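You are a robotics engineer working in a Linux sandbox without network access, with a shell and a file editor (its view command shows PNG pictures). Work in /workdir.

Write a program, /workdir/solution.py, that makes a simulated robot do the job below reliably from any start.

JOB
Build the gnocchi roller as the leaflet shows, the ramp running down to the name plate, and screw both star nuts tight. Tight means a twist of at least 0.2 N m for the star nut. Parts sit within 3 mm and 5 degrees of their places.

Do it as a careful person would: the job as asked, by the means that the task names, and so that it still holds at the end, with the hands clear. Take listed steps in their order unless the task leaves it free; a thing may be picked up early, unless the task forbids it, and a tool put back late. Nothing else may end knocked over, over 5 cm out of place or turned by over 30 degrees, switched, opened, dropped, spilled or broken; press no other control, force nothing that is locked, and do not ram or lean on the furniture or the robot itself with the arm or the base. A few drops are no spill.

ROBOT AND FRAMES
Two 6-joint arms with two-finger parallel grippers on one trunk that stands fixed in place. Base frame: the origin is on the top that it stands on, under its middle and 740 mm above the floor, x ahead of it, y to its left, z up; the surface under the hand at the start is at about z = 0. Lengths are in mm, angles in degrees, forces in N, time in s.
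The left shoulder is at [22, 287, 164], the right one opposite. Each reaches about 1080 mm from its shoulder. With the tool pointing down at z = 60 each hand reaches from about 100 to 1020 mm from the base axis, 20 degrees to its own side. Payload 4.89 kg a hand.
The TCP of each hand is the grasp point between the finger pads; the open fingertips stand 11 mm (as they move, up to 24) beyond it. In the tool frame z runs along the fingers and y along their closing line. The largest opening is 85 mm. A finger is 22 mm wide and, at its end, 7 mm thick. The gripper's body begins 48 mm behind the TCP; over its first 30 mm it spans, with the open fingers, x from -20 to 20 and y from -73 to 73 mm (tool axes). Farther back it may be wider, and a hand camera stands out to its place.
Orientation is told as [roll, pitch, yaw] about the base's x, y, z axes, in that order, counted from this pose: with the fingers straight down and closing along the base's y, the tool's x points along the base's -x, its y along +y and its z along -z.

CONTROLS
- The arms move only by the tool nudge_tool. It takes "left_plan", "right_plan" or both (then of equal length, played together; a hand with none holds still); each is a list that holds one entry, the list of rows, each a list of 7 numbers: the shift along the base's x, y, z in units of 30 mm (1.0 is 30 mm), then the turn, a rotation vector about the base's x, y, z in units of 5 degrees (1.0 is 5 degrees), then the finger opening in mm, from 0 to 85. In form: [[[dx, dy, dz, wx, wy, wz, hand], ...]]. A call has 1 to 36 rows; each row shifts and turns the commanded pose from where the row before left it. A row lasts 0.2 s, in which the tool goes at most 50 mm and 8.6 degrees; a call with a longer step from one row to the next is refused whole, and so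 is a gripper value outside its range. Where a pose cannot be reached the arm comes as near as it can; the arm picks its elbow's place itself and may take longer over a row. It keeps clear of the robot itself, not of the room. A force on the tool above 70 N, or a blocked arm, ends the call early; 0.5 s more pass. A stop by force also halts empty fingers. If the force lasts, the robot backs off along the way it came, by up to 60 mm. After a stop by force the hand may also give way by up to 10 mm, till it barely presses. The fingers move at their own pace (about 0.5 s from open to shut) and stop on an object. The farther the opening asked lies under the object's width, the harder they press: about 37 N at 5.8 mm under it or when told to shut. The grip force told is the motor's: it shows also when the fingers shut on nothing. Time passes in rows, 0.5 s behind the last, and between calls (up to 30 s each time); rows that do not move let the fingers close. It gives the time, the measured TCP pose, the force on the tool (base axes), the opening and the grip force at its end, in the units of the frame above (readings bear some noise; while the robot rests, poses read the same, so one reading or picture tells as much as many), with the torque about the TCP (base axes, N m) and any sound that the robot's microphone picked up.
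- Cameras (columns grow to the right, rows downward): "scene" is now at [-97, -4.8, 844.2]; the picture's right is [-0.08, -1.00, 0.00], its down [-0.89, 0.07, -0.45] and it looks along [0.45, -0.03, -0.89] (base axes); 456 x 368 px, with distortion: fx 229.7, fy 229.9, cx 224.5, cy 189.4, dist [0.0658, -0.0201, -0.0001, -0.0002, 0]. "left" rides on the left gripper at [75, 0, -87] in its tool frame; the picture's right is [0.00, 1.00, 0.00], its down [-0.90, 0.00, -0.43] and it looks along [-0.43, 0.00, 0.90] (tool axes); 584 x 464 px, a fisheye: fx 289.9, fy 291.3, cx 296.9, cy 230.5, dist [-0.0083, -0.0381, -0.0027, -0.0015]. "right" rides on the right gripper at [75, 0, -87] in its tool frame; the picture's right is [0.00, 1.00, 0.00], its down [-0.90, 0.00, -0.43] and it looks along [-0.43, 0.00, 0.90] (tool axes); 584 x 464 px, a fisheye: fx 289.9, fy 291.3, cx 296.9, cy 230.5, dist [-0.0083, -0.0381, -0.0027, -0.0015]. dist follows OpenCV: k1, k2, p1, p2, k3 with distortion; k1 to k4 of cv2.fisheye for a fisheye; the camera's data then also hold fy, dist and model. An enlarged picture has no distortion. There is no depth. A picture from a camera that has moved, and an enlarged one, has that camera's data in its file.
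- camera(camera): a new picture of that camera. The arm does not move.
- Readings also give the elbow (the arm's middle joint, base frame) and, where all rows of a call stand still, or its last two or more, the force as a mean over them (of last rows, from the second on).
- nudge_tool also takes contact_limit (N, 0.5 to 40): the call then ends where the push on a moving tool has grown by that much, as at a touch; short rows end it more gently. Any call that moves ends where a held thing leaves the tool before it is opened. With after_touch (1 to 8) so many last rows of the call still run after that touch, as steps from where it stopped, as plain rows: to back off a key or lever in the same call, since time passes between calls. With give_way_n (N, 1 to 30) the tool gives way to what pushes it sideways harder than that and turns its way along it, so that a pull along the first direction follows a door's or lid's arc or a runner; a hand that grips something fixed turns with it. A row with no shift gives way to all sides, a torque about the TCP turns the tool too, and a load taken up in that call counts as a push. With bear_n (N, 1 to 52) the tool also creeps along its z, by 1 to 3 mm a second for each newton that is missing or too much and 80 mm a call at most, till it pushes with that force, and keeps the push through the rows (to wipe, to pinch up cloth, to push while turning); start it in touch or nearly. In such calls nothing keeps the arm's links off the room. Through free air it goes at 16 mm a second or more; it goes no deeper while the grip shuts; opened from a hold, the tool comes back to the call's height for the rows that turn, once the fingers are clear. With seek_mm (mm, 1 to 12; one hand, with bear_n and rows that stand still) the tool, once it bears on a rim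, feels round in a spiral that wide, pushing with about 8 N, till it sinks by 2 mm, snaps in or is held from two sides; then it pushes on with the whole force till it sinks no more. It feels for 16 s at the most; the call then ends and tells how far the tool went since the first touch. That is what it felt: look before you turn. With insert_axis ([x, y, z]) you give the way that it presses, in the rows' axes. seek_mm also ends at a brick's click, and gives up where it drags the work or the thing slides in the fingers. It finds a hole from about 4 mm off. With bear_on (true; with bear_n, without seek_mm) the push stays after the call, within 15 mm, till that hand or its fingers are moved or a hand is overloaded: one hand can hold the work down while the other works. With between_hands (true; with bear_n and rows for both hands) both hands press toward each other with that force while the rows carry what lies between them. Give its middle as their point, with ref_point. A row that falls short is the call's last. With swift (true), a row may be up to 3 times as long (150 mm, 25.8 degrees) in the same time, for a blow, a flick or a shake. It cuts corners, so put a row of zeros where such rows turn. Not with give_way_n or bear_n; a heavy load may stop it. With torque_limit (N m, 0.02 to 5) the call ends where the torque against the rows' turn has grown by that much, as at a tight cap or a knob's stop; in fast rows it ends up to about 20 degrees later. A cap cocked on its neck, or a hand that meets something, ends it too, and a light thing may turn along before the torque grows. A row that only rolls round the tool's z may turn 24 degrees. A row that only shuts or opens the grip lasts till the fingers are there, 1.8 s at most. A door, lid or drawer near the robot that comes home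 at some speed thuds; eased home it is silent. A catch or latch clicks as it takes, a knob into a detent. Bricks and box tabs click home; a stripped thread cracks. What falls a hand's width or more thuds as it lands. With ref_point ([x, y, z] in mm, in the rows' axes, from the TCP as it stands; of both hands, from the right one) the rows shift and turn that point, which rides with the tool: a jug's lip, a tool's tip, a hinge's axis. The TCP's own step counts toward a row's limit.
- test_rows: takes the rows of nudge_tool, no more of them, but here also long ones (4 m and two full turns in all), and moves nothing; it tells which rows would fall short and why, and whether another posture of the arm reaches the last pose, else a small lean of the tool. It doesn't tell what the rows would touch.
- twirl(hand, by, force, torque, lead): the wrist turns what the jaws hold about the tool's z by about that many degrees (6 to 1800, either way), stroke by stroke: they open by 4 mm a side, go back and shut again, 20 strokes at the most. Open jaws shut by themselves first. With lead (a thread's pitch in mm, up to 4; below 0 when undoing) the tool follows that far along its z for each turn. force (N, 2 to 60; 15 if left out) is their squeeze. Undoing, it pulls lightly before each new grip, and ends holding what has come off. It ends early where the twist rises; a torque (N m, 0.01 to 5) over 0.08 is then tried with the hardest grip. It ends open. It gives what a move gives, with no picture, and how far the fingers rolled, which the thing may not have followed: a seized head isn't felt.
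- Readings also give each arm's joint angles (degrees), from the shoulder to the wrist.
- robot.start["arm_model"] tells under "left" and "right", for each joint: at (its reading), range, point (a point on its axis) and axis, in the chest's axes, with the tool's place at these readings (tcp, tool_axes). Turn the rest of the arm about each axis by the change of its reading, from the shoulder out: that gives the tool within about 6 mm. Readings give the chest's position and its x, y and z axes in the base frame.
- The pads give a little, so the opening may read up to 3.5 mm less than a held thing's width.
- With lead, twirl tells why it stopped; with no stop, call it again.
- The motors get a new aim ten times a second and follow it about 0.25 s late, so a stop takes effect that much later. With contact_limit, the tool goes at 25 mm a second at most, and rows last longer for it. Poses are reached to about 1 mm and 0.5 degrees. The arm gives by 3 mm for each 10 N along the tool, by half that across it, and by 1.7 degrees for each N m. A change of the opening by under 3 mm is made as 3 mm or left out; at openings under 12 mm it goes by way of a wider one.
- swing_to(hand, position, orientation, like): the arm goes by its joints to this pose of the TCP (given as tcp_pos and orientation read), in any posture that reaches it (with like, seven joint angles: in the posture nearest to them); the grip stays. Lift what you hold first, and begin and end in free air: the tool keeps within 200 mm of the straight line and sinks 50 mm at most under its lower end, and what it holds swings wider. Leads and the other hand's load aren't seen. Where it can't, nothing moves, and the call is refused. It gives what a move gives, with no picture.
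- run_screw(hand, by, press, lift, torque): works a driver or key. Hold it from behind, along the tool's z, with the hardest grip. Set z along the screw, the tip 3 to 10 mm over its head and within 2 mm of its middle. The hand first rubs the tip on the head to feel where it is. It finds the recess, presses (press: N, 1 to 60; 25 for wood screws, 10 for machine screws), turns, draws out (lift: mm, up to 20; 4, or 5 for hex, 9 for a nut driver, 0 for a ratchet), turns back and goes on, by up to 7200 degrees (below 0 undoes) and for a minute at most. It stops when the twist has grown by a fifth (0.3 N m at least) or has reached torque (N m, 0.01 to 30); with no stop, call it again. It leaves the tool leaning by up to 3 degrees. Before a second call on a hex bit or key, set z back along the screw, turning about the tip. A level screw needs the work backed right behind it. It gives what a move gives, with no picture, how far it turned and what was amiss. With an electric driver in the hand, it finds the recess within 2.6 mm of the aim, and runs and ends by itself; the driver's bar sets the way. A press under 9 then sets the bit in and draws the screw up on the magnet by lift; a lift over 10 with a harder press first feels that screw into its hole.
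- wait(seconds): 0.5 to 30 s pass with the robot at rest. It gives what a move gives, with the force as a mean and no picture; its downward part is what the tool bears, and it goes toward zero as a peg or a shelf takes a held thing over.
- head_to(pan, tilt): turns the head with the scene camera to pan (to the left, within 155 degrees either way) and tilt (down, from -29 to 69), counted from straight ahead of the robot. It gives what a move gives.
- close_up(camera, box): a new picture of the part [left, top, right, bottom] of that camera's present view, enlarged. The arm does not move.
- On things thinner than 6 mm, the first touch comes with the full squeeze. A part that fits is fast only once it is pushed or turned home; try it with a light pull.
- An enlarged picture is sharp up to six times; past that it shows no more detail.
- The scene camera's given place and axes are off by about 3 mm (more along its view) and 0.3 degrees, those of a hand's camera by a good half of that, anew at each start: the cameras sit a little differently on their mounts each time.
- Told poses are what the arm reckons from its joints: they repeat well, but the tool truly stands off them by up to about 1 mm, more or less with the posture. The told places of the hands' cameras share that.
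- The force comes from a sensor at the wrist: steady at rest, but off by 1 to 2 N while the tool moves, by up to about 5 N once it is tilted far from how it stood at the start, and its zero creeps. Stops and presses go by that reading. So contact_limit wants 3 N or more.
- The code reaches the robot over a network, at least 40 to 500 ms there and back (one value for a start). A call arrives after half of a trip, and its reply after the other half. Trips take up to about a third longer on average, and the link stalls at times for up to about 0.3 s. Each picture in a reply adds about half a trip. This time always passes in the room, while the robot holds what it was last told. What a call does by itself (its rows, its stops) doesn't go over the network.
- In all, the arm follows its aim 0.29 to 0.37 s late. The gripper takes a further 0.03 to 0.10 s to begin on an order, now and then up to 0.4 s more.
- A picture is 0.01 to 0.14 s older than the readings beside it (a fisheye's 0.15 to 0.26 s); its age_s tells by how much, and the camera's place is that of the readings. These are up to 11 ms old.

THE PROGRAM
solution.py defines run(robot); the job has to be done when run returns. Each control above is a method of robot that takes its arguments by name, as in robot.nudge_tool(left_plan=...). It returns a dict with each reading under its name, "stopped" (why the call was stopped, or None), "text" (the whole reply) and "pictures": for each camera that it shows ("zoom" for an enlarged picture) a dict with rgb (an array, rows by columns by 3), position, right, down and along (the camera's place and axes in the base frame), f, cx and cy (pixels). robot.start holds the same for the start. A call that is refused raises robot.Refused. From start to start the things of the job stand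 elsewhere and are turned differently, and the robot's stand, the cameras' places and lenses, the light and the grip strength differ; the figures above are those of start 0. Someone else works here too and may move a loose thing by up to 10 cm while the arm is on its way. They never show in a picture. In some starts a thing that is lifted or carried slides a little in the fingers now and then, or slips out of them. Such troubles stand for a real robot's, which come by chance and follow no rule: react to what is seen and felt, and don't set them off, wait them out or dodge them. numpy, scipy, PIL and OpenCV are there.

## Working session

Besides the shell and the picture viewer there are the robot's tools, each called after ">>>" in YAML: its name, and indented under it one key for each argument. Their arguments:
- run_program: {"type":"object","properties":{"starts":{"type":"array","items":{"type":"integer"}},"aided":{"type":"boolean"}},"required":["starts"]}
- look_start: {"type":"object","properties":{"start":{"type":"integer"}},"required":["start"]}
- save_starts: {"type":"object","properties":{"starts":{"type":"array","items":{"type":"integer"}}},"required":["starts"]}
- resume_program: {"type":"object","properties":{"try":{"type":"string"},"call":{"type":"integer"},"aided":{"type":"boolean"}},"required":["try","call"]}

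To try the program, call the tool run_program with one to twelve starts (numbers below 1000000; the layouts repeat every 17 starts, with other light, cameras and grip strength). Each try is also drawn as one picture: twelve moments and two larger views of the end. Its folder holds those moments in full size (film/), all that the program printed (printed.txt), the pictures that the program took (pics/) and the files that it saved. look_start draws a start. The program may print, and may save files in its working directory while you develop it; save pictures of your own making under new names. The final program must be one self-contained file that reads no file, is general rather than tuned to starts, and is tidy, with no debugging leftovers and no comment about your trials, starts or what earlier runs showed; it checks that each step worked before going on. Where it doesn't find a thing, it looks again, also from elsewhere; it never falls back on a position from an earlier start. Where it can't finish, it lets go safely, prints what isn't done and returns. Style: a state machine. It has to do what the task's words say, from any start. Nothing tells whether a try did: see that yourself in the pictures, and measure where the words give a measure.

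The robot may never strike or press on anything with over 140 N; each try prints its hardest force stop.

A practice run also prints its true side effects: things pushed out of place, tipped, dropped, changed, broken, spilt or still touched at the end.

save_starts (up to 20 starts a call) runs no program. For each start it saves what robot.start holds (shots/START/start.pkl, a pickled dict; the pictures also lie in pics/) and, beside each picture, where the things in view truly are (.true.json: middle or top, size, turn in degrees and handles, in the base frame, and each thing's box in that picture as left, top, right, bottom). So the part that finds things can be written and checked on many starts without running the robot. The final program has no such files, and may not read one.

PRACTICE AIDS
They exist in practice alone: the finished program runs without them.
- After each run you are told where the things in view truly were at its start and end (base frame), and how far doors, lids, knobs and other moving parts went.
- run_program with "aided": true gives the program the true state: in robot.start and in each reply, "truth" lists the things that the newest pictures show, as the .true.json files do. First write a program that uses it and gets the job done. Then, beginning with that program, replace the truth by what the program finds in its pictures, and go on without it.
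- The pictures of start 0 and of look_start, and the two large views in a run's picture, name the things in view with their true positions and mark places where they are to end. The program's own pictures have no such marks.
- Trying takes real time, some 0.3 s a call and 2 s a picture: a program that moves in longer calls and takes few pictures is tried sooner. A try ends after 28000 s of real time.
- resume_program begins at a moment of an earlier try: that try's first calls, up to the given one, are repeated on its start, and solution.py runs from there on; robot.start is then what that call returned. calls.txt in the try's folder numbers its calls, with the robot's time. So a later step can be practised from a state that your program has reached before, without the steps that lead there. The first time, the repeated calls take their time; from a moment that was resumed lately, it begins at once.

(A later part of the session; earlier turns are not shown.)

>>> run_program:
  starts: [113,114,115,116,117,118,119,120]

```text
start 113: the program ran to its end; ended at 1505 s after 585 calls; force stops 0; side effects: none; picture: runs/056_start113/film.png
truly, at the start (base frame, mm): gnocchi roller base middle [468.0, 37.0, 61.0], turned 81.0 degrees; ridged ramp middle [390.0, -180.0, 28.0], turned -90.0 degrees; side frame middle [380.0, -325.0, 59.0], turned 90.0 degrees; side frame middle [380.0, -255.0, 59.0], turned 90.0 degrees; plain roller middle [413.0, 219.0, 34.0], turned 178.0 degrees; crank roller middle [451.0, 310.0, 30.0], turned 178.0 degrees; hopper middle [521.0, -296.0, 33.0], turned 34.0 degrees; dough pusher middle [545.0, 179.0, 46.0], turned 62.0 degrees; star nut middle [558.0, -182.0, 29.0], turned 32.0 degrees; star nut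 middle [544.0, 359.0, 37.0], turned 88.0 degrees; side frame board middle [450.0, -250.0, 19.0], turned 90.0 degrees; roller board middle [456.0, 287.0, 10.0], turned 88.0 degrees; gnocchi roller leaflet middle [175.0, -57.0, 133.0], turned 94.0 degrees
truly, at the end (base frame, mm): gnocchi roller base middle [467.0, 38.0, 61.0], turned 81.0 degrees; ridged ramp middle [487.0, 35.0, 32.0], turned 81.0 degrees; side frame middle [460.0, 89.0, 63.0], turned 81.0 degrees; side frame middle [445.0, -8.0, 63.0], turned 81.0 degrees; plain roller middle [434.0, 43.0, 85.0], turned -99.0 degrees; crank roller middle [478.0, 61.0, 68.0], turned 81.0 degrees; hopper middle [453.0, 40.0, 122.0], turned 80.0 degrees; dough pusher middle [453.0, 40.0, 141.0], turned 80.0 degrees; star nut middle [460.0, 89.0, 131.0], turned -59.0 degrees; star nut middle [445.0, -8.0, 131.0], turned -52.0 degrees
The ramp is in place.
The first side frame is in place.
The second side frame is in place.
The plain roller is in place.
Setback in SET_DOWN: stopped in row 5 (left hand): the held thing left the tool; the commanded pose is now the measured one
The crank roller is in place.
The hopper is in place.
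Setback in GRASP: the fingers shut to 16 mm instead of 26
The first star nut is in place.
The second star nut is in place.
Setback in CARRY: stopped in row 9 (left hand): the held thing left the tool; the commanded pose is now the measured one
The dough pusher is in place.
The gnocchi roller is built.

start 114: the program ran to its end; ended at 1002 s after 431 calls; force stops 0; side effects: none; picture: runs/056_start114/film.png
truly, at the start (base frame, mm): gnocchi roller base middle [454.0, 31.0, 61.0], turned 91.0 degrees; ridged ramp middle [390.0, -180.0, 28.0], turned -90.0 degrees; side frame middle [380.0, -325.0, 59.0], turned 90.0 degrees; side frame middle [380.0, -255.0, 59.0], turned 90.0 degrees; plain roller middle [425.0, 248.0, 34.0], turned 171.0 degrees; crank roller middle [474.0, 334.0, 30.0], turned 171.0 degrees; hopper middle [516.0, -284.0, 33.0], turned 25.0 degrees; dough pusher middle [559.0, 229.0, 46.0], turned 81.0 degrees; star nut middle [535.0, -172.0, 37.0], turned 90.0 degrees; star nut middle [481.0, 158.0, 11.0], turned 125.0 degrees; side frame board middle [450.0, -250.0, 19.0], turned 90.0 degrees; roller board middle [476.0, 311.0, 10.0], turned 81.0 degrees; gnocchi roller leaflet middle [170.0, -18.0, 133.0], turned 93.0 degrees
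truly, at the end (base frame, mm): gnocchi roller base middle [454.0, 31.0, 61.0], turned 91.0 degrees; ridged ramp middle [474.0, 31.0, 32.0], turned 91.0 degrees; side frame middle [439.0, 80.0, 63.0], turned 90.0 degrees; side frame middle [440.0, -17.0, 63.0], turned 91.0 degrees; plain roller middle [421.0, 31.0, 85.0], turned 90.0 degrees; crank roller middle [460.0, 56.0, 68.0], turned 91.0 degrees; hopper middle [439.0, 31.0, 122.0], turned 91.0 degrees; dough pusher middle [439.0, 31.0, 141.0], turned 91.0 degrees; star nut middle [438.0, 80.0, 131.0], turned 131.0 degrees; star nut middle [439.0, -18.0, 131.0], turned 132.0 degrees
The ramp is in place.
The first side frame is in place.
The second side frame is in place.
The plain roller is in place.
The crank roller is in place.
The hopper is in place.
The first star nut is in place.
The second star nut is in place.
The dough pusher is in place.
The gnocchi roller is built.

start 115: the program ran to its end; ended at 1140 s after 450 calls; force stops 0; side effects: none; picture: runs/056_start115/film.png
truly, at the start (base frame, mm): gnocchi roller base middle [353.0, -15.0, 61.0], turned 138.0 degrees; ridged ramp middle [474.0, -205.0, 28.0], turned -45.0 degrees; side frame middle [569.0, -314.0, 59.0], turned 135.0 degrees; side frame middle [520.0, -265.0, 59.0], turned 135.0 degrees; plain roller middle [225.0, 89.0, 34.0], turned -127.0 degrees; crank roller middle [171.0, 171.0, 30.0], turned -127.0 degrees; hopper middle [651.0, -177.0, 33.0], turned 135.0 degrees; dough pusher middle [326.0, 163.0, 46.0], turned 54.0 degrees; star nut middle [573.0, -193.0, 29.0], turned 150.0 degrees; star nut middle [183.0, 275.0, 37.0], turned 143.0 degrees; gnocchi roller leaflet middle [179.0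, -257.0, 133.0], turned 131.0 degrees; side frame board middle [566.0, -212.0, 19.0], turned 135.0 degrees
truly, at the end (base frame, mm): gnocchi roller base middle [353.0, -15.0, 61.0], turned 138.0 degrees; ridged ramp middle [366.0, 0.0, 32.0], turned 138.0 degrees; side frame middle [306.0, 7.0, 63.0], turned 139.0 degrees; side frame middle [380.0, -59.0, 63.0], turned 138.0 degrees; plain roller middle [330.0, -39.0, 85.0], turned 138.0 degrees; crank roller middle [338.0, 8.0, 68.0], turned 139.0 degrees; hopper middle [342.0, -27.0, 122.0], turned 138.0 degrees; dough pusher middle [342.0, -27.0, 141.0], turned -42.0 degrees; star nut middle [306.0, 7.0, 131.0], turned 125.0 degrees; star nut middle [379.0, -58.0, 131.0], turned 4.0 degrees
The ramp is in place.
The first side frame is in place.
The second side frame is in place.
The plain roller is in place.
The crank roller is in place.
The hopper is in place.
The first star nut is in place.
The second star nut is in place.
The dough pusher is in place.
The gnocchi roller is built.

start 116: the program ran to its end; ended at 1159 s after 524 calls; force stops 0; side effects: none; picture: runs/056_start116/film.png
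truly, at the start (base frame, mm): gnocchi roller base middle [437.0, 27.0, 61.0], turned 85.0 degrees; ridged ramp middle [390.0, -180.0, 28.0], turned -90.0 degrees; side frame middle [380.0, -325.0, 59.0], turned 90.0 degrees; side frame middle [380.0, -255.0, 59.0], turned 90.0 degrees; plain roller middle [375.0, 232.0, 34.0], turned 179.0 degrees; crank roller middle [412.0, 323.0, 30.0], turned 179.0 degrees; hopper middle [509.0, -319.0, 33.0], turned 74.0 degrees; dough pusher middle [432.0, 168.0, 30.0], turned -6.0 degrees; star nut middle [556.0, -193.0, 29.0], turned -127.0 degrees; star nut middle [499.0, 223.0, 29.0], turned 109.0 degrees; side frame board middle [450.0, -250.0, 19.0], turned 90.0 degrees; roller board middle [417.0, 301.0, 10.0], turned 89.0 degrees
truly, at the end (base frame, mm): gnocchi roller base middle [436.0, 27.0, 61.0], turned 85.0 degrees; ridged ramp middle [456.0, 25.0, 32.0], turned 85.0 degrees; side frame middle [426.0, 76.0, 63.0], turned 85.0 degrees; side frame middle [417.0, -20.0, 63.0], turned 85.0 degrees; plain roller middle [403.0, 29.0, 85.0], turned 85.0 degrees; crank roller middle [445.0, 52.0, 68.0], turned 85.0 degrees; hopper middle [422.0, 28.0, 122.0], turned -95.0 degrees; dough pusher middle [422.0, 28.0, 141.0], turned -95.0 degrees; star nut middle [417.0, -21.0, 131.0], turned 1.0 degrees; star nut middle [425.0, 77.0, 131.0], turned -117.0 degrees
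The ramp is in place.
The first side frame is in place.
The second side frame is in place.
The plain roller is in place.
The crank roller is in place.
Setback in GRASP: the fingers shut to 27 mm instead of 37
The hopper is in place.
The first star nut is in place.
The second star nut is in place.
The dough pusher is in place.
The gnocchi roller is built.

start 117: the program ran to its end; ended at 1155 s after 509 calls; force stops 0; side effects: none; picture: runs/056_start117/film.png
truly, at the start (base frame, mm): gnocchi roller base middle [430.0, 20.0, 61.0], turned 90.0 degrees; ridged ramp middle [393.0, -183.0, 28.0], turned -91.0 degrees; side frame middle [379.0, -328.0, 59.0], turned 89.0 degrees; side frame middle [381.0, -258.0, 59.0], turned 89.0 degrees; plain roller middle [373.0, 230.0, 34.0], turned 177.0 degrees; crank roller middle [412.0, 321.0, 30.0], turned 177.0 degrees; hopper middle [508.0, -327.0, 33.0], turned -100.0 degrees; dough pusher middle [422.0, 161.0, 30.0], turned 149.0 degrees; star nut middle [544.0, -169.0, 28.0], turned 100.0 degrees; star nut middle [560.0, 150.0, 12.0], turned -19.0 degrees; side frame board middle [451.0, -255.0, 19.0], turned 89.0 degrees; roller board middle [416.0, 298.0, 10.0], turned 87.0 degrees; gnocchi roller leaflet middle [170.0, -62.0, 133.0], turned 92.0 degrees
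truly, at the end (base frame, mm): gnocchi roller base middle [430.0, 20.0, 61.0], turned 90.0 degrees; ridged ramp middle [450.0, 20.0, 32.0], turned 90.0 degrees; side frame middle [415.0, 69.0, 63.0], turned 90.0 degrees; side frame middle [415.0, -28.0, 63.0], turned 90.0 degrees; plain roller middle [397.0, 19.0, 85.0], turned 90.0 degrees; crank roller middle [437.0, 46.0, 68.0], turned 90.0 degrees; hopper middle [416.0, 20.0, 122.0], turned -90.0 degrees; dough pusher middle [415.0, 20.0, 141.0], turned 90.0 degrees; star nut middle [415.0, 69.0, 131.0], turned 9.0 degrees; star nut middle [415.0, -29.0, 131.0], turned -53.0 degrees
The ramp is in place.
The first side frame is in place.
Setback in INSERT: the part has left the fingers
The second side frame is in place.
The plain roller is in place.
The crank roller is in place.
The hopper is in place.
The first star nut is in place.
The second star nut is in place.
The dough pusher is in place.
The gnocchi roller is built.

start 118: the program ran to its end; ended at 1101 s after 440 calls; force stops 0; side effects: none; picture: runs/056_start118/film.png
truly, at the start (base frame, mm): gnocchi roller base middle [445.0, 48.0, 61.0], turned 94.0 degrees; ridged ramp middle [390.0, -180.0, 28.0], turned -90.0 degrees; side frame middle [380.0, -325.0, 59.0], turned 90.0 degrees; side frame middle [380.0, -255.0, 59.0], turned 90.0 degrees; plain roller middle [400.0, 219.0, 34.0], turned 177.0 degrees; crank roller middle [439.0, 310.0, 30.0], turned 177.0 degrees; hopper middle [494.0, -324.0, 33.0], turned 108.0 degrees; dough pusher middle [546.0, 179.0, 46.0], turned 11.0 degrees; star nut middle [567.0, -230.0, 29.0], turned 100.0 degrees; star nut middle [532.0, 358.0, 37.0], turned 87.0 degrees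; roller board middle [443.0, 287.0, 10.0], turned 87.0 degrees; side frame board middle [450.0, -250.0, 19.0], turned 90.0 degrees; gnocchi roller leaflet middle [179.0, 55.0, 133.0], turned 90.0 degrees
truly, at the end (base frame, mm): gnocchi roller base middle [445.0, 48.0, 61.0], turned 94.0 degrees; ridged ramp middle [465.0, 49.0, 32.0], turned 94.0 degrees; side frame middle [427.0, 95.0, 63.0], turned 94.0 degrees; side frame middle [434.0, -3.0, 63.0], turned 94.0 degrees; plain roller middle [412.0, 45.0, 85.0], turned 94.0 degrees; crank roller middle [450.0, 74.0, 68.0], turned 94.0 degrees; hopper middle [430.0, 47.0, 122.0], turned 94.0 degrees; dough pusher middle [429.0, 48.0, 141.0], turned 94.0 degrees; star nut middle [426.0, 95.0, 131.0], turned 73.0 degrees; star nut middle [433.0, -2.0, 131.0], turned 133.0 degrees
The ramp is in place.
The first side frame is in place.
The second side frame is in place.
The plain roller is in place.
The crank roller is in place.
The hopper is in place.
The first star nut is in place.
The second star nut is in place.
The dough pusher is in place.
The gnocchi roller is built.

start 119: the program ran to its end; ended at 996 s after 417 calls; force stops 0; side effects: none; picture: runs/056_start119/film.png
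truly, at the start (base frame, mm): gnocchi roller base middle [361.0, -35.0, 61.0], turned 135.0 degrees; ridged ramp middle [474.0, -205.0, 28.0], turned -45.0 degrees; side frame middle [569.0, -314.0, 59.0], turned 135.0 degrees; side frame middle [520.0, -265.0, 59.0], turned 135.0 degrees; plain roller middle [192.0, 65.0, 34.0], turned -128.0 degrees; crank roller middle [141.0, 149.0, 30.0], turned -128.0 degrees; hopper middle [651.0, -177.0, 33.0], turned 135.0 degrees; dough pusher middle [325.0, 124.0, 30.0], turned 177.0 degrees; star nut middle [547.0, -78.0, 29.0], turned -175.0 degrees; star nut middle [156.0, 253.0, 37.0], turned 142.0 degrees; gnocchi roller leaflet middle [158.0, -244.0, 133.0], turned 134.0 degrees; side frame board middle [566.0, -212.0, 19.0], turned 135.0 degrees
truly, at the end (base frame, mm): gnocchi roller base middle [360.0, -36.0, 61.0], turned 135.0 degrees; ridged ramp middle [374.0, -22.0, 32.0], turned 134.0 degrees; side frame middle [315.0, -11.0, 63.0], turned 135.0 degrees; side frame middle [384.0, -81.0, 63.0], turned 135.0 degrees; plain roller middle [337.0, -59.0, 85.0], turned 135.0 degrees; crank roller middle [348.0, -13.0, 68.0], turned 134.0 degrees; hopper middle [350.0, -47.0, 122.0], turned 135.0 degrees; dough pusher middle [349.0, -47.0, 141.0], turned 135.0 degrees; star nut middle [315.0, -11.0, 131.0], turned 112.0 degrees; star nut middle [384.0, -81.0, 131.0], turned 111.0 degrees
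The ramp is in place.
The first side frame is in place.
The second side frame is in place.
The plain roller is in place.
The crank roller is in place.
The hopper is in place.
The first star nut is in place.
The second star nut is in place.
The dough pusher is in place.
The gnocchi roller is built.

start 120: the program ran to its end; ended at 1367 s after 534 calls; force stops 0; side effects: none; picture: runs/056_start120/film.png
truly, at the start (base frame, mm): gnocchi roller base middle [430.0, 20.0, 61.0], turned 90.0 degrees; ridged ramp middle [390.0, -180.0, 28.0], turned -90.0 degrees; side frame middle [380.0, -325.0, 59.0], turned 90.0 degrees; side frame middle [380.0, -255.0, 59.0], turned 90.0 degrees; plain roller middle [426.0, 190.0, 34.0], turned -161.0 degrees; crank roller middle [428.0, 288.0, 30.0], turned -161.0 degrees; hopper middle [566.0, -288.0, 33.0], turned 21.0 degrees; dough pusher middle [554.0, 161.0, 30.0], turned 43.0 degrees; star nut middle [554.0, -150.0, 29.0], turned 117.0 degrees; star nut middle [495.0, 368.0, 37.0], turned 109.0 degrees; side frame board middle [450.0, -250.0, 19.0], turned 90.0 degrees; roller board middle [440.0, 269.0, 10.0], turned 109.0 degrees
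truly, at the end (base frame, mm): gnocchi roller base middle [430.0, 20.0, 61.0], turned 90.0 degrees; ridged ramp middle [450.0, 20.0, 32.0], turned 90.0 degrees; side frame middle [415.0, 68.0, 63.0], turned 90.0 degrees; side frame middle [415.0, -29.0, 63.0], turned 90.0 degrees; plain roller middle [396.0, 20.0, 85.0], turned -90.0 degrees; crank roller middle [436.0, 46.0, 68.0], turned 90.0 degrees; hopper middle [415.0, 20.0, 122.0], turned 90.0 degrees; dough pusher middle [416.0, 20.0, 141.0], turned 90.0 degrees; star nut middle [415.0, 69.0, 131.0], turned -105.0 degrees; star nut middle [415.0, -29.0, 131.0], turned 136.0 degrees
The ramp is in place.
The first side frame is in place.
The second side frame is in place.
The plain roller is in place.
The crank roller is in place.
The hopper is in place.
The first star nut is in place.
The second star nut is in place.
Setback in INSERT: the part stopped 4.3 mm above its place
Setback in CARRY: stopped in row 21 (right hand): the held thing left the tool; the commanded pose is now the measured one
Setback in VERIFY: the dough pusher is not where it was
Setback in APPROACH: the dough pusher is not where it was
The dough pusher is in place.
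The gnocchi roller is built.
```

View /workdir/runs/056_start120/film.png

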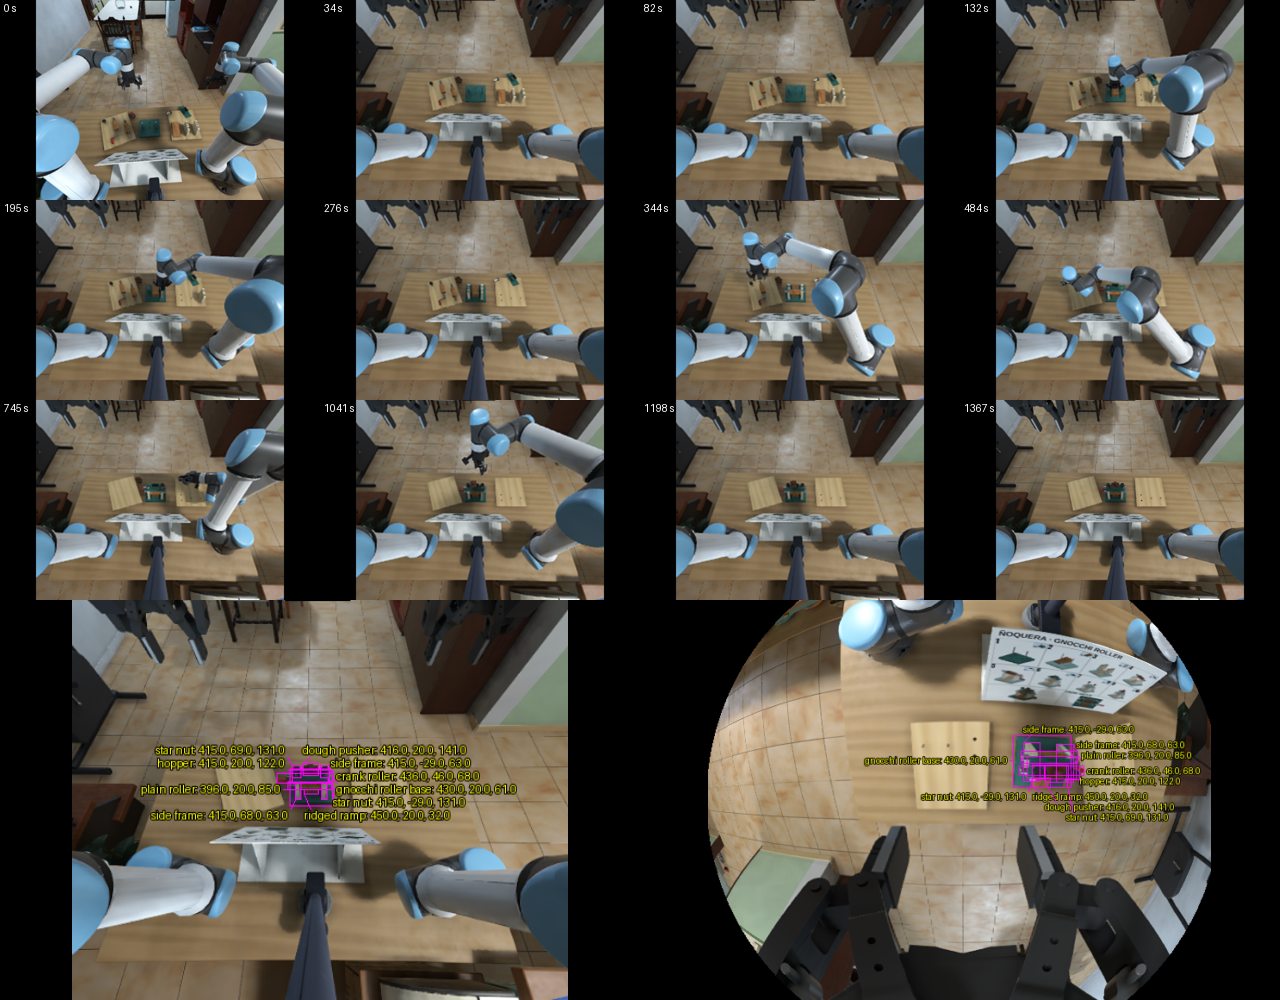

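```bash
cd /workdir && ls runs/056_start120 && for d in runs/055_start* runs/056_start*; do echo $d; grep -n "twirl" $d/calls.txt | cut -c1-260 | tail -6; done 2>&1 | head -130
```

```text
calls.txt
film
film.png
pics
printed.txt
solution.py
runs/055_start105
341:341 619.3 s twirl
343:343 680.1 s twirl
346:346 717.1 s twirl
435:435 932.7 s twirl
438:438 995.6 s twirl
442:442 1023.9 s twirl
runs/055_start106
330:330 625.1 s twirl
332:332 689.5 s twirl
335:335 726.9 s twirl
429:429 977.6 s twirl
432:432 1041.5 s twirl
435:435 1068.7 s twirl
runs/055_start107
321:321 668.2 s twirl
327:327 735.4 s twirl
329:329 771.8 s twirl
398:398 958.1 s twirl
404:404 1025.5 s twirl
410:410 1066.7 s twirl
runs/055_start108
404:404 888.2 s twirl
407:407 953.1 s twirl
409:409 988.1 s twirl
573:573 1418.2 s twirl
579:579 1489.0 s twirl
584:584 1520.2 s twirl
runs/055_start109
304:304 653.6 s twirl
307:307 720.5 s twirl
310:310 759.5 s twirl
401:401 1010.4 s twirl
407:407 1082.4 s twirl
411:411 1121.0 s twirl
runs/055_start110
348:348 676.8 s twirl
351:351 741.0 s twirl
354:354 777.7 s twirl
420:420 947.6 s twirl
422:422 1010.5 s twirl
426:426 1049.0 s twirl
runs/055_start111
312:312 679.8 s twirl
314:314 744.0 s twirl
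317:317 782.2 s twirl
369:369 926.2 s twirl
372:372 991.8 s twirl
376:376 1032.2 s twirl
runs/055_start121
303:303 588.7 s twirl
306:306 654.0 s twirl
310:310 699.8 s twirl
372:372 859.8 s twirl
377:377 927.4 s twirl
383:383 968.6 s twirl
runs/056_start113
418:418 883.5 s twirl
422:422 948.4 s twirl
427:427 988.0 s twirl
493:493 1174.5 s twirl
496:496 1238.3 s twirl
499:499 1275.9 s twirl
runs/056_start114
330:330 616.5 s twirl
332:332 682.0 s twirl
338:338 722.9 s twirl
379:379 841.8 s twirl
383:383 907.1 s twirl
386:386 934.6 s twirl
runs/056_start115
304:304 608.2 s twirl
306:306 672.6 s twirl
309:309 710.6 s twirl
401:401 968.2 s twirl
403:403 1030.9 s twirl
408:408 1071.3 s twirl
runs/056_start116
376:376 677.0 s twirl
379:379 739.2 s twirl
382:382 773.9 s twirl
473:473 998.1 s twirl
476:476 1060.7 s twirl
480:480 1096.2 s twirl
runs/056_start117
342:342 625.5 s twirl
345:345 688.9 s twirl
347:347 724.0 s twirl
457:457 987.5 s twirl
462:462 1054.2 s twirl
465:465 1090.9 s twirl
runs/056_start118
320:320 659.4 s twirl
323:323 723.1 s twirl
325:325 748.1 s twirl
391:391 932.9 s twirl
393:393 996.5 s twirl
397:397 1025.1 s twirl
runs/056_start119
298:298 554.4 s twirl
301:301 619.0 s twirl
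304:304 656.5 s twirl
367:367 826.8 s twirl
370:370 890.7 s twirl
372:372 926.8 s twirl
runs/056_start120
322:322 604.4 s twirl
325:325 668.5 s twirl
328:328 695.9 s twirl
398:398 871.1 s twirl
402:402 938.0 s twirl
405:405 966.1 s twirl
```

```bash
cd /workdir && grep -n -i "twirl\|TIGHT" solution.py | head -40
```

```text
1735:        """The best opening to come to a grasp with or to leave it with, and a cost for how tight that is."""
1963:PITCH, TIGHT = 1.25, 0.3
2002:        self.tight = False
2179:            return self.tight and self.on_rod(part)
2472:        """Twirls the nut down its rod till the twist says that it is tight."""
2474:        nut.pose, self.hold, self.tight = hand.pose @ self.hold, None, False
2476:            reply = self.body.call("twirl", hand=hand.name, by=1080, force=15, torque=TIGHT, lead=PITCH)
2481:                self.tight = True
2486:        raise Setback("the nut does not get tight")
2512:                self.setbacks, self.tight = 0, False
```

```bash
cd /workdir && sed -n 2468,2564p solution.py
cat > /tmp/chk.py <<'E'
import numpy as np
R={
113:[(467,38,61,81),(487,35,32,81),(460,89,63,81),(445,-8,63,81),(434,43,85,-99),(478,61,68,81),(453,40,122,80),(453,40,141,80),(460,89,131,0),(445,-8,131,0)],
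114:[(454,31,61,91),(474,31,32,91),(439,80,63,90),(440,-17,63,91),(421,31,85,90),(460,56,68,91),(439,31,122,91),(439,31,141,91),(438,80,131,0),(439,-18,131,0)],
115:[(353,-15,61,138),(366,0,32,138),(306,7,63,139),(380,-59,63,138),(330,-39,85,138),(338,8,68,139),(342,-27,122,138),(342,-27,141,-42),(306,7,131,0),(379,-58,131,0)],
116:[(436,27,61,85),(456,25,32,85),(426,76,63,85),(417,-20,63,85),(403,29,85,85),(445,52,68,85),(422,28,122,-95),(422,28,141,-95),(425,77,131,0),(417,-21,131,0)],
117:[(430,20,61,90),(450,20,32,90),(415,69,63,90),(415,-28,63,90),(397,19,85,90),(437,46,68,90),(416,20,122,-90),(415,20,141,90),(415,69,131,0),(415,-29,131,0)],
118:[(445,48,61,94),(465,49,32,94),(427,95,63,94),(434,-3,63,94),(412,45,85,94),(450,74,68,94),(430,47,122,94),(429,48,141,94),(426,95,131,0),(433,-2,131,0)],
119:[(360,-36,61,135),(374,-22,32,134),(315,-11,63,135),(384,-81,63,135),(337,-59,85,135),(348,-13,68,134),(350,-47,122,135),(349,-47,141,135),(315,-11,131,0),(384,-81,131,0)],
120:[(430,20,61,90),(450,20,32,90),(415,68,63,90),(415,-29,63,90),(396,20,85,-90),(436,46,68,90),(415,20,122,90),(416,20,141,90),(415,69,131,0),(415,-29,131,0)]}
names="ramp f1 f2 plain crank hopper pusher n1 n2".split()
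A=[];T=[]
for s,v in R.items():
    v=np.array(v,float);a=np.radians(v[0,3]);M=np.array([[np.cos(a),np.sin(a),0],[-np.sin(a),np.cos(a),0],[0,0,1]])
    A.append((v[1:,:3]-v[0,:3])@M.T);T.append((v[1:8,3]-v[0,3]+90)%180-90)
A=np.array(A);m=np.median(A,0)
for i,n in enumerate(names):print(n,m[i].round(1),'max dev',np.linalg.norm(A[:,i]-m[i],axis=1).max().round(1))
print('max turn',np.abs(T).max())
E
python /tmp/chk.py; grep -h Setback runs/055_start*/printed.txt runs/056_start*/printed.txt | sed 's/[0-9.]\+/N/g' | sort | uniq -c; grep -c Setback runs/05[56]_start*/printed.txt; cmp solution.py runs/056_start120/solution.py && echo unchanged; grep -n "open(\|pickle\|np.load\|imread\|truth" solution.py
```

```text
            raise Setback("something is in the way under the part")
        return State.RELEASE

    def screw(self):
        """Twirls the nut down its rod till the twist says that it is tight."""
        hand, nut = self.hand, self.part
        nut.pose, self.hold, self.tight = hand.pose @ self.hold, None, False
        for _ in range(8):
            reply = self.body.call("twirl", hand=hand.name, by=1080, force=15, torque=TIGHT, lead=PITCH)
            hand.opening = hand.gap
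            if not self.sight_seated() or not self.on_rod(nut):
                raise Setback("the nut is not on its rod")
            if "torque asked" in (reply["stopped"] or "") and self.offset(nut)[1] < 2.2:
                self.tight = True
                return State.RELEASE
            place = lifted(self.world.base.pose @ self.step.place, max(0, self.offset(nut)[1]))
            upright = aligning(hand.pose[:3, 2], -UP) @ shift(*-hand.pose[:3, 3]) @ hand.pose
            hand.settle(shift(*apply(place, self.plan.grasp.pose[2, 3] * UP)) @ upright, 0.7)
        raise Setback("the nut does not get tight")

    def release(self):
        hand = self.hand
        if self.hold is not None:
            self.part.pose = hand.pose @ self.hold
        fingers = Room(self.world, hand, self.part).fingers(hand.pose, self.plan.grasp)
        stopped = self.let_go(fingers.opening or self.plan.release)
        if stopped:
            raise Setback(stopped)
        return State.VERIFY

    def verify(self):
        """Checks that the part stands as it was put."""
        part, self.plan = self.part, None
        if self.purpose is not Purpose.MOUNT:
            self.examine(40)
            self.setbacks += 1
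            return State.CHOOSE
        for attempt in range(3):
            if attempt and not self.go_to_see(part.middle, 230, turned=55):
                break
            if self.sight_seated() and self.seated(part):
                print(f"The {self.step.name} is in place.")
                self.world.mount(part)
                self.steps.pop(0)
                self.setbacks, self.tight = 0, False
                for hand in self.body.hands:
                    hand.shunned.clear()
                return State.SURVEY if self.steps else State.FINISH
        self.examine(60)
        print(f"The {self.step.name} does not sit right.")
        self.setbacks += 1
        return State.CHOOSE

    def recover(self):
        """Goes on with the part if it is still held, and else draws the hand back for a new survey."""
        hand = self.hand
        if hand:
            hand.shunned.append(hand.pose)
        if self.holding():
            self.misses += 1
            hand.feel(self.room().above(hand.pose, self.hold), 25, step=5)
            if self.plan_onward(list(Purpose)[self.purpose is not Purpose.MOUNT or self.misses > 2:]):
                return State.CARRY
            raise Setback("there is no place for the part that is held")
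        dropped = self.hold is not None
        if dropped:
            self.part.pose, self.hold = hand.pose @ self.hold, None
        if hand and hand.pose[2, 3] < self.room().above(hand.pose, headroom=10)[2, 3]:
            self.let_go(max(self.plan.opening if self.plan else 0, hand.gap + 5))
        if dropped and self.purpose is Purpose.MOUNT and self.offset(self.part)[0] < 10:
            self.part.pose = self.world.base.pose @ self.seat
            return State.VERIFY
        return State.SURVEY if self.calibrated else State.START

    def finish(self):
        self.park()
        print("The gnocchi roller is built.")
        return State.DONE

    def give_up(self):
        """Puts down what is held, parks the hands and tells what is left."""
        print("Not done: " + ", ".join(step.name for step in self.steps))
        try:
            if self.holding():
                if self.plan_onward(ASIDE):
                    self.go(self.room().above(self.plan.place @ inv(self.hold), self.hold))
                self.hand.feel(lifted(self.hand.pose, -self.hand.pose[2, 3]), 5, step=4)
            if self.hand:
                self.let_go(self.hand.gap + 14)
            self.park()
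        except (Setback, self.robot.Refused) as reason:
            print(f"The hand could not be parked: {reason}")
        return State.DONE


def run(robot):
    Job(robot).run()
ramp [  0. -20. -29.] max dev 0.4
f1 [49.1 14.8  2. ] max dev 1.3
f2 [-48.8  14.8   2. ] max dev 1.3
plain [-0.1 33.1 24. ] max dev 1.2
crank [25.6 -6.9  7. ] max dev 1.3
hopper [-0.  14.9 61. ] max dev 1.4
pusher [-0. 15. 80.] max dev 1.5
n1 [49.1 15.  70. ] max dev 1.1
n2 [-48.9  14.9  70. ] max dev 1.0
max turn 1.0
      1 Setback in APPROACH: the dough pusher is not where it was
      3 Setback in CARRY: stopped in row N (left hand): the held thing left the tool; the commanded pose is now the measured one
      5 Setback in CARRY: stopped in row N (right hand): the held thing left the tool; the commanded pose is now the measured one
      4 Setback in GRASP: the fingers shut to N mm instead of N
      1 Setback in INSERT: the part has left the fingers
      1 Setback in INSERT: the part stopped N mm above its place
      1 Setback in SET_DOWN: stopped in row N (left hand): the held thing left the tool; the commanded pose is now the measured one
      1 Setback in VERIFY: the dough pusher is not where it was
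runs/055_start105/printed.txt:2
runs/055_start106/printed.txt:2
runs/055_start107/printed.txt:0
runs/055_start108/printed.txt:4
runs/055_start109/printed.txt:0
runs/055_start110/printed.txt:0
runs/055_start111/printed.txt:0
runs/055_start121/printed.txt:0
runs/056_start113/printed.txt:3
runs/056_start114/printed.txt:0
runs/056_start115/printed.txt:0
runs/056_start116/printed.txt:1
runs/056_start117/printed.txt:1
runs/056_start118/printed.txt:0
runs/056_start119/printed.txt:0
runs/056_start120/printed.txt:4
unchanged
```

```bash
cd /workdir && for s in 113 117 120; do ls runs/056_start$s/pics/*.png | tail -4; done; sed -n 420,534p runs/056_start120/calls.txt | cut -c1-150 | grep -v "test_rows" | head -90
```

```text
runs/056_start113/pics/624_zoom.png
runs/056_start113/pics/632_zoom.png
runs/056_start113/pics/635_zoom.png
runs/056_start113/pics/640_zoom.png
runs/056_start117/pics/537_zoom.png
runs/056_start117/pics/547_zoom.png
runs/056_start117/pics/550_zoom.png
runs/056_start117/pics/558_zoom.png
runs/056_start120/pics/562_zoom.png
runs/056_start120/pics/574_zoom.png
runs/056_start120/pics/577_zoom.png
runs/056_start120/pics/585_zoom.png
424 987.8 s nudge_tool
425 988.0 s close_up
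426 990.9 s nudge_tool
427 991.0 s close_up
429 992.9 s nudge_tool
430 994.9 s nudge_tool
431 996.3 s nudge_tool
432 999.7 s nudge_tool
433 1001.4 s nudge_tool
434 1003.6 s nudge_tool
435 1007.4 s nudge_tool
436 1007.6 s close_up
437 1009.7 s nudge_tool
438 1012.1 s nudge_tool
439 1012.2 s close_up
440 1014.4 s nudge_tool
441 1015.8 s nudge_tool
442 1017.2 s nudge_tool
443 1018.6 s nudge_tool
444 1022.2 s nudge_tool
445 1026.1 s nudge_tool
447 1031.2 s nudge_tool
448 1032.9 s nudge_tool
449 1036.3 s nudge_tool
450 1036.4 s close_up
452 1041.0 s nudge_tool
453 1041.1 s close_up
455 1046.0 s nudge_tool
456 1046.2 s close_up
457 1046.9 s close_up
458 1077.1 s close_up
459 1077.3 s close_up
460 1077.4 s close_up
461 1077.6 s close_up
462 1111.9 s nudge_tool
463 1112.0 s close_up
464 1112.2 s close_up
465 1112.4 s close_up
466 1112.5 s close_up
467 1112.8 s close_up
468 1112.9 s close_up
469 1113.1 s close_up
470 1113.3 s close_up
471 1113.4 s close_up
476 1133.0 s nudge_tool
477 1133.2 s close_up
478 1163.3 s close_up
479 1163.5 s close_up
480 1163.7 s close_up
481 1163.8 s close_up
482 1198.1 s nudge_tool
483 1198.2 s close_up
484 1198.4 s close_up
485 1198.5 s close_up
486 1198.7 s close_up
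487 1198.9 s close_up
488 1199.1 s close_up
489 1199.2 s close_up
490 1199.4 s close_up
491 1199.6 s close_up
496 1234.7 s nudge_tool
497 1234.9 s close_up
498 1265.0 s close_up
499 1265.2 s close_up
500 1265.4 s close_up
501 1265.6 s close_up
504 1280.3 s nudge_tool
505 1280.4 s close_up
508 1315.2 s nudge_tool
509 1315.3 s close_up
510 1318.2 s nudge_tool
511 1318.3 s close_up
513 1320.8 s nudge_tool
514 1322.8 s nudge_tool
515 1324.2 s nudge_tool
516 1325.6 s nudge_tool
517 1327.0 s nudge_tool
518 1330.2 s nudge_tool
519 1331.9 s nudge_tool
520 1334.1 s nudge_tool
521 1339.5 s nudge_tool
522 1339.7 s close_up
523 1341.8 s nudge_tool
524 1344.2 s nudge_tool
525 1344.3 s close_up
526 1346.5 s nudge_tool
527 1348.9 s nudge_tool
528 1351.3 s nudge_tool
529 1352.7 s nudge_tool
530 1356.7 s nudge_tool
```

```bash
cd /workdir && python - <<'E'
from PIL import Image, ImageDraw
import glob
W=400;H=320
im=Image.new('RGB',(4*W,2*H))
for i,s in enumerate(range(113,121)):
    f=sorted(glob.glob(f'runs/056_start{s}/pics/*.png'))[-1]
    p=Image.open(f).convert('RGB');p.thumbnail((W,H));ImageDraw.Draw(p).text((4,4),str(s),fill=(255,255,0))
    im.paste(p,((i%4)*W,(i//4)*H))
im.save('/tmp/ends_056.png')
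E
```

```text
(no output)
```

View /tmp/ends_056.png

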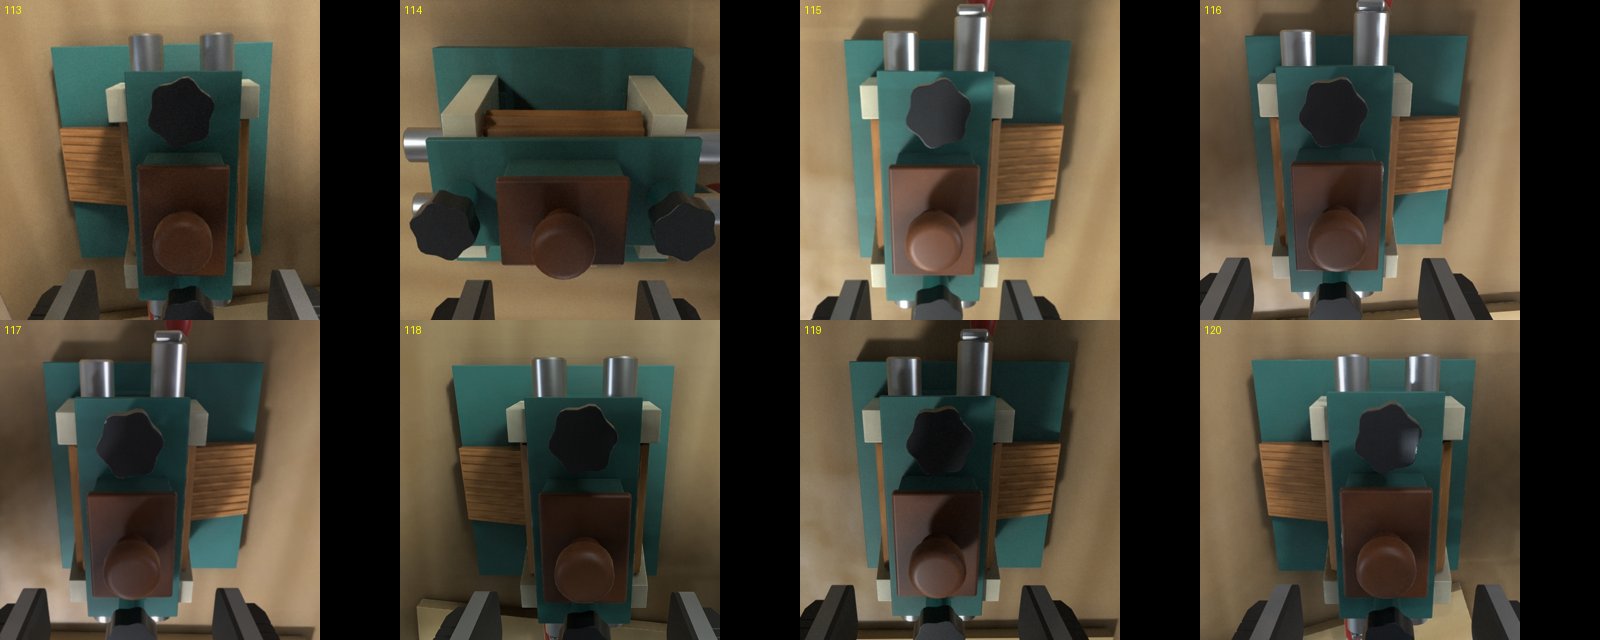

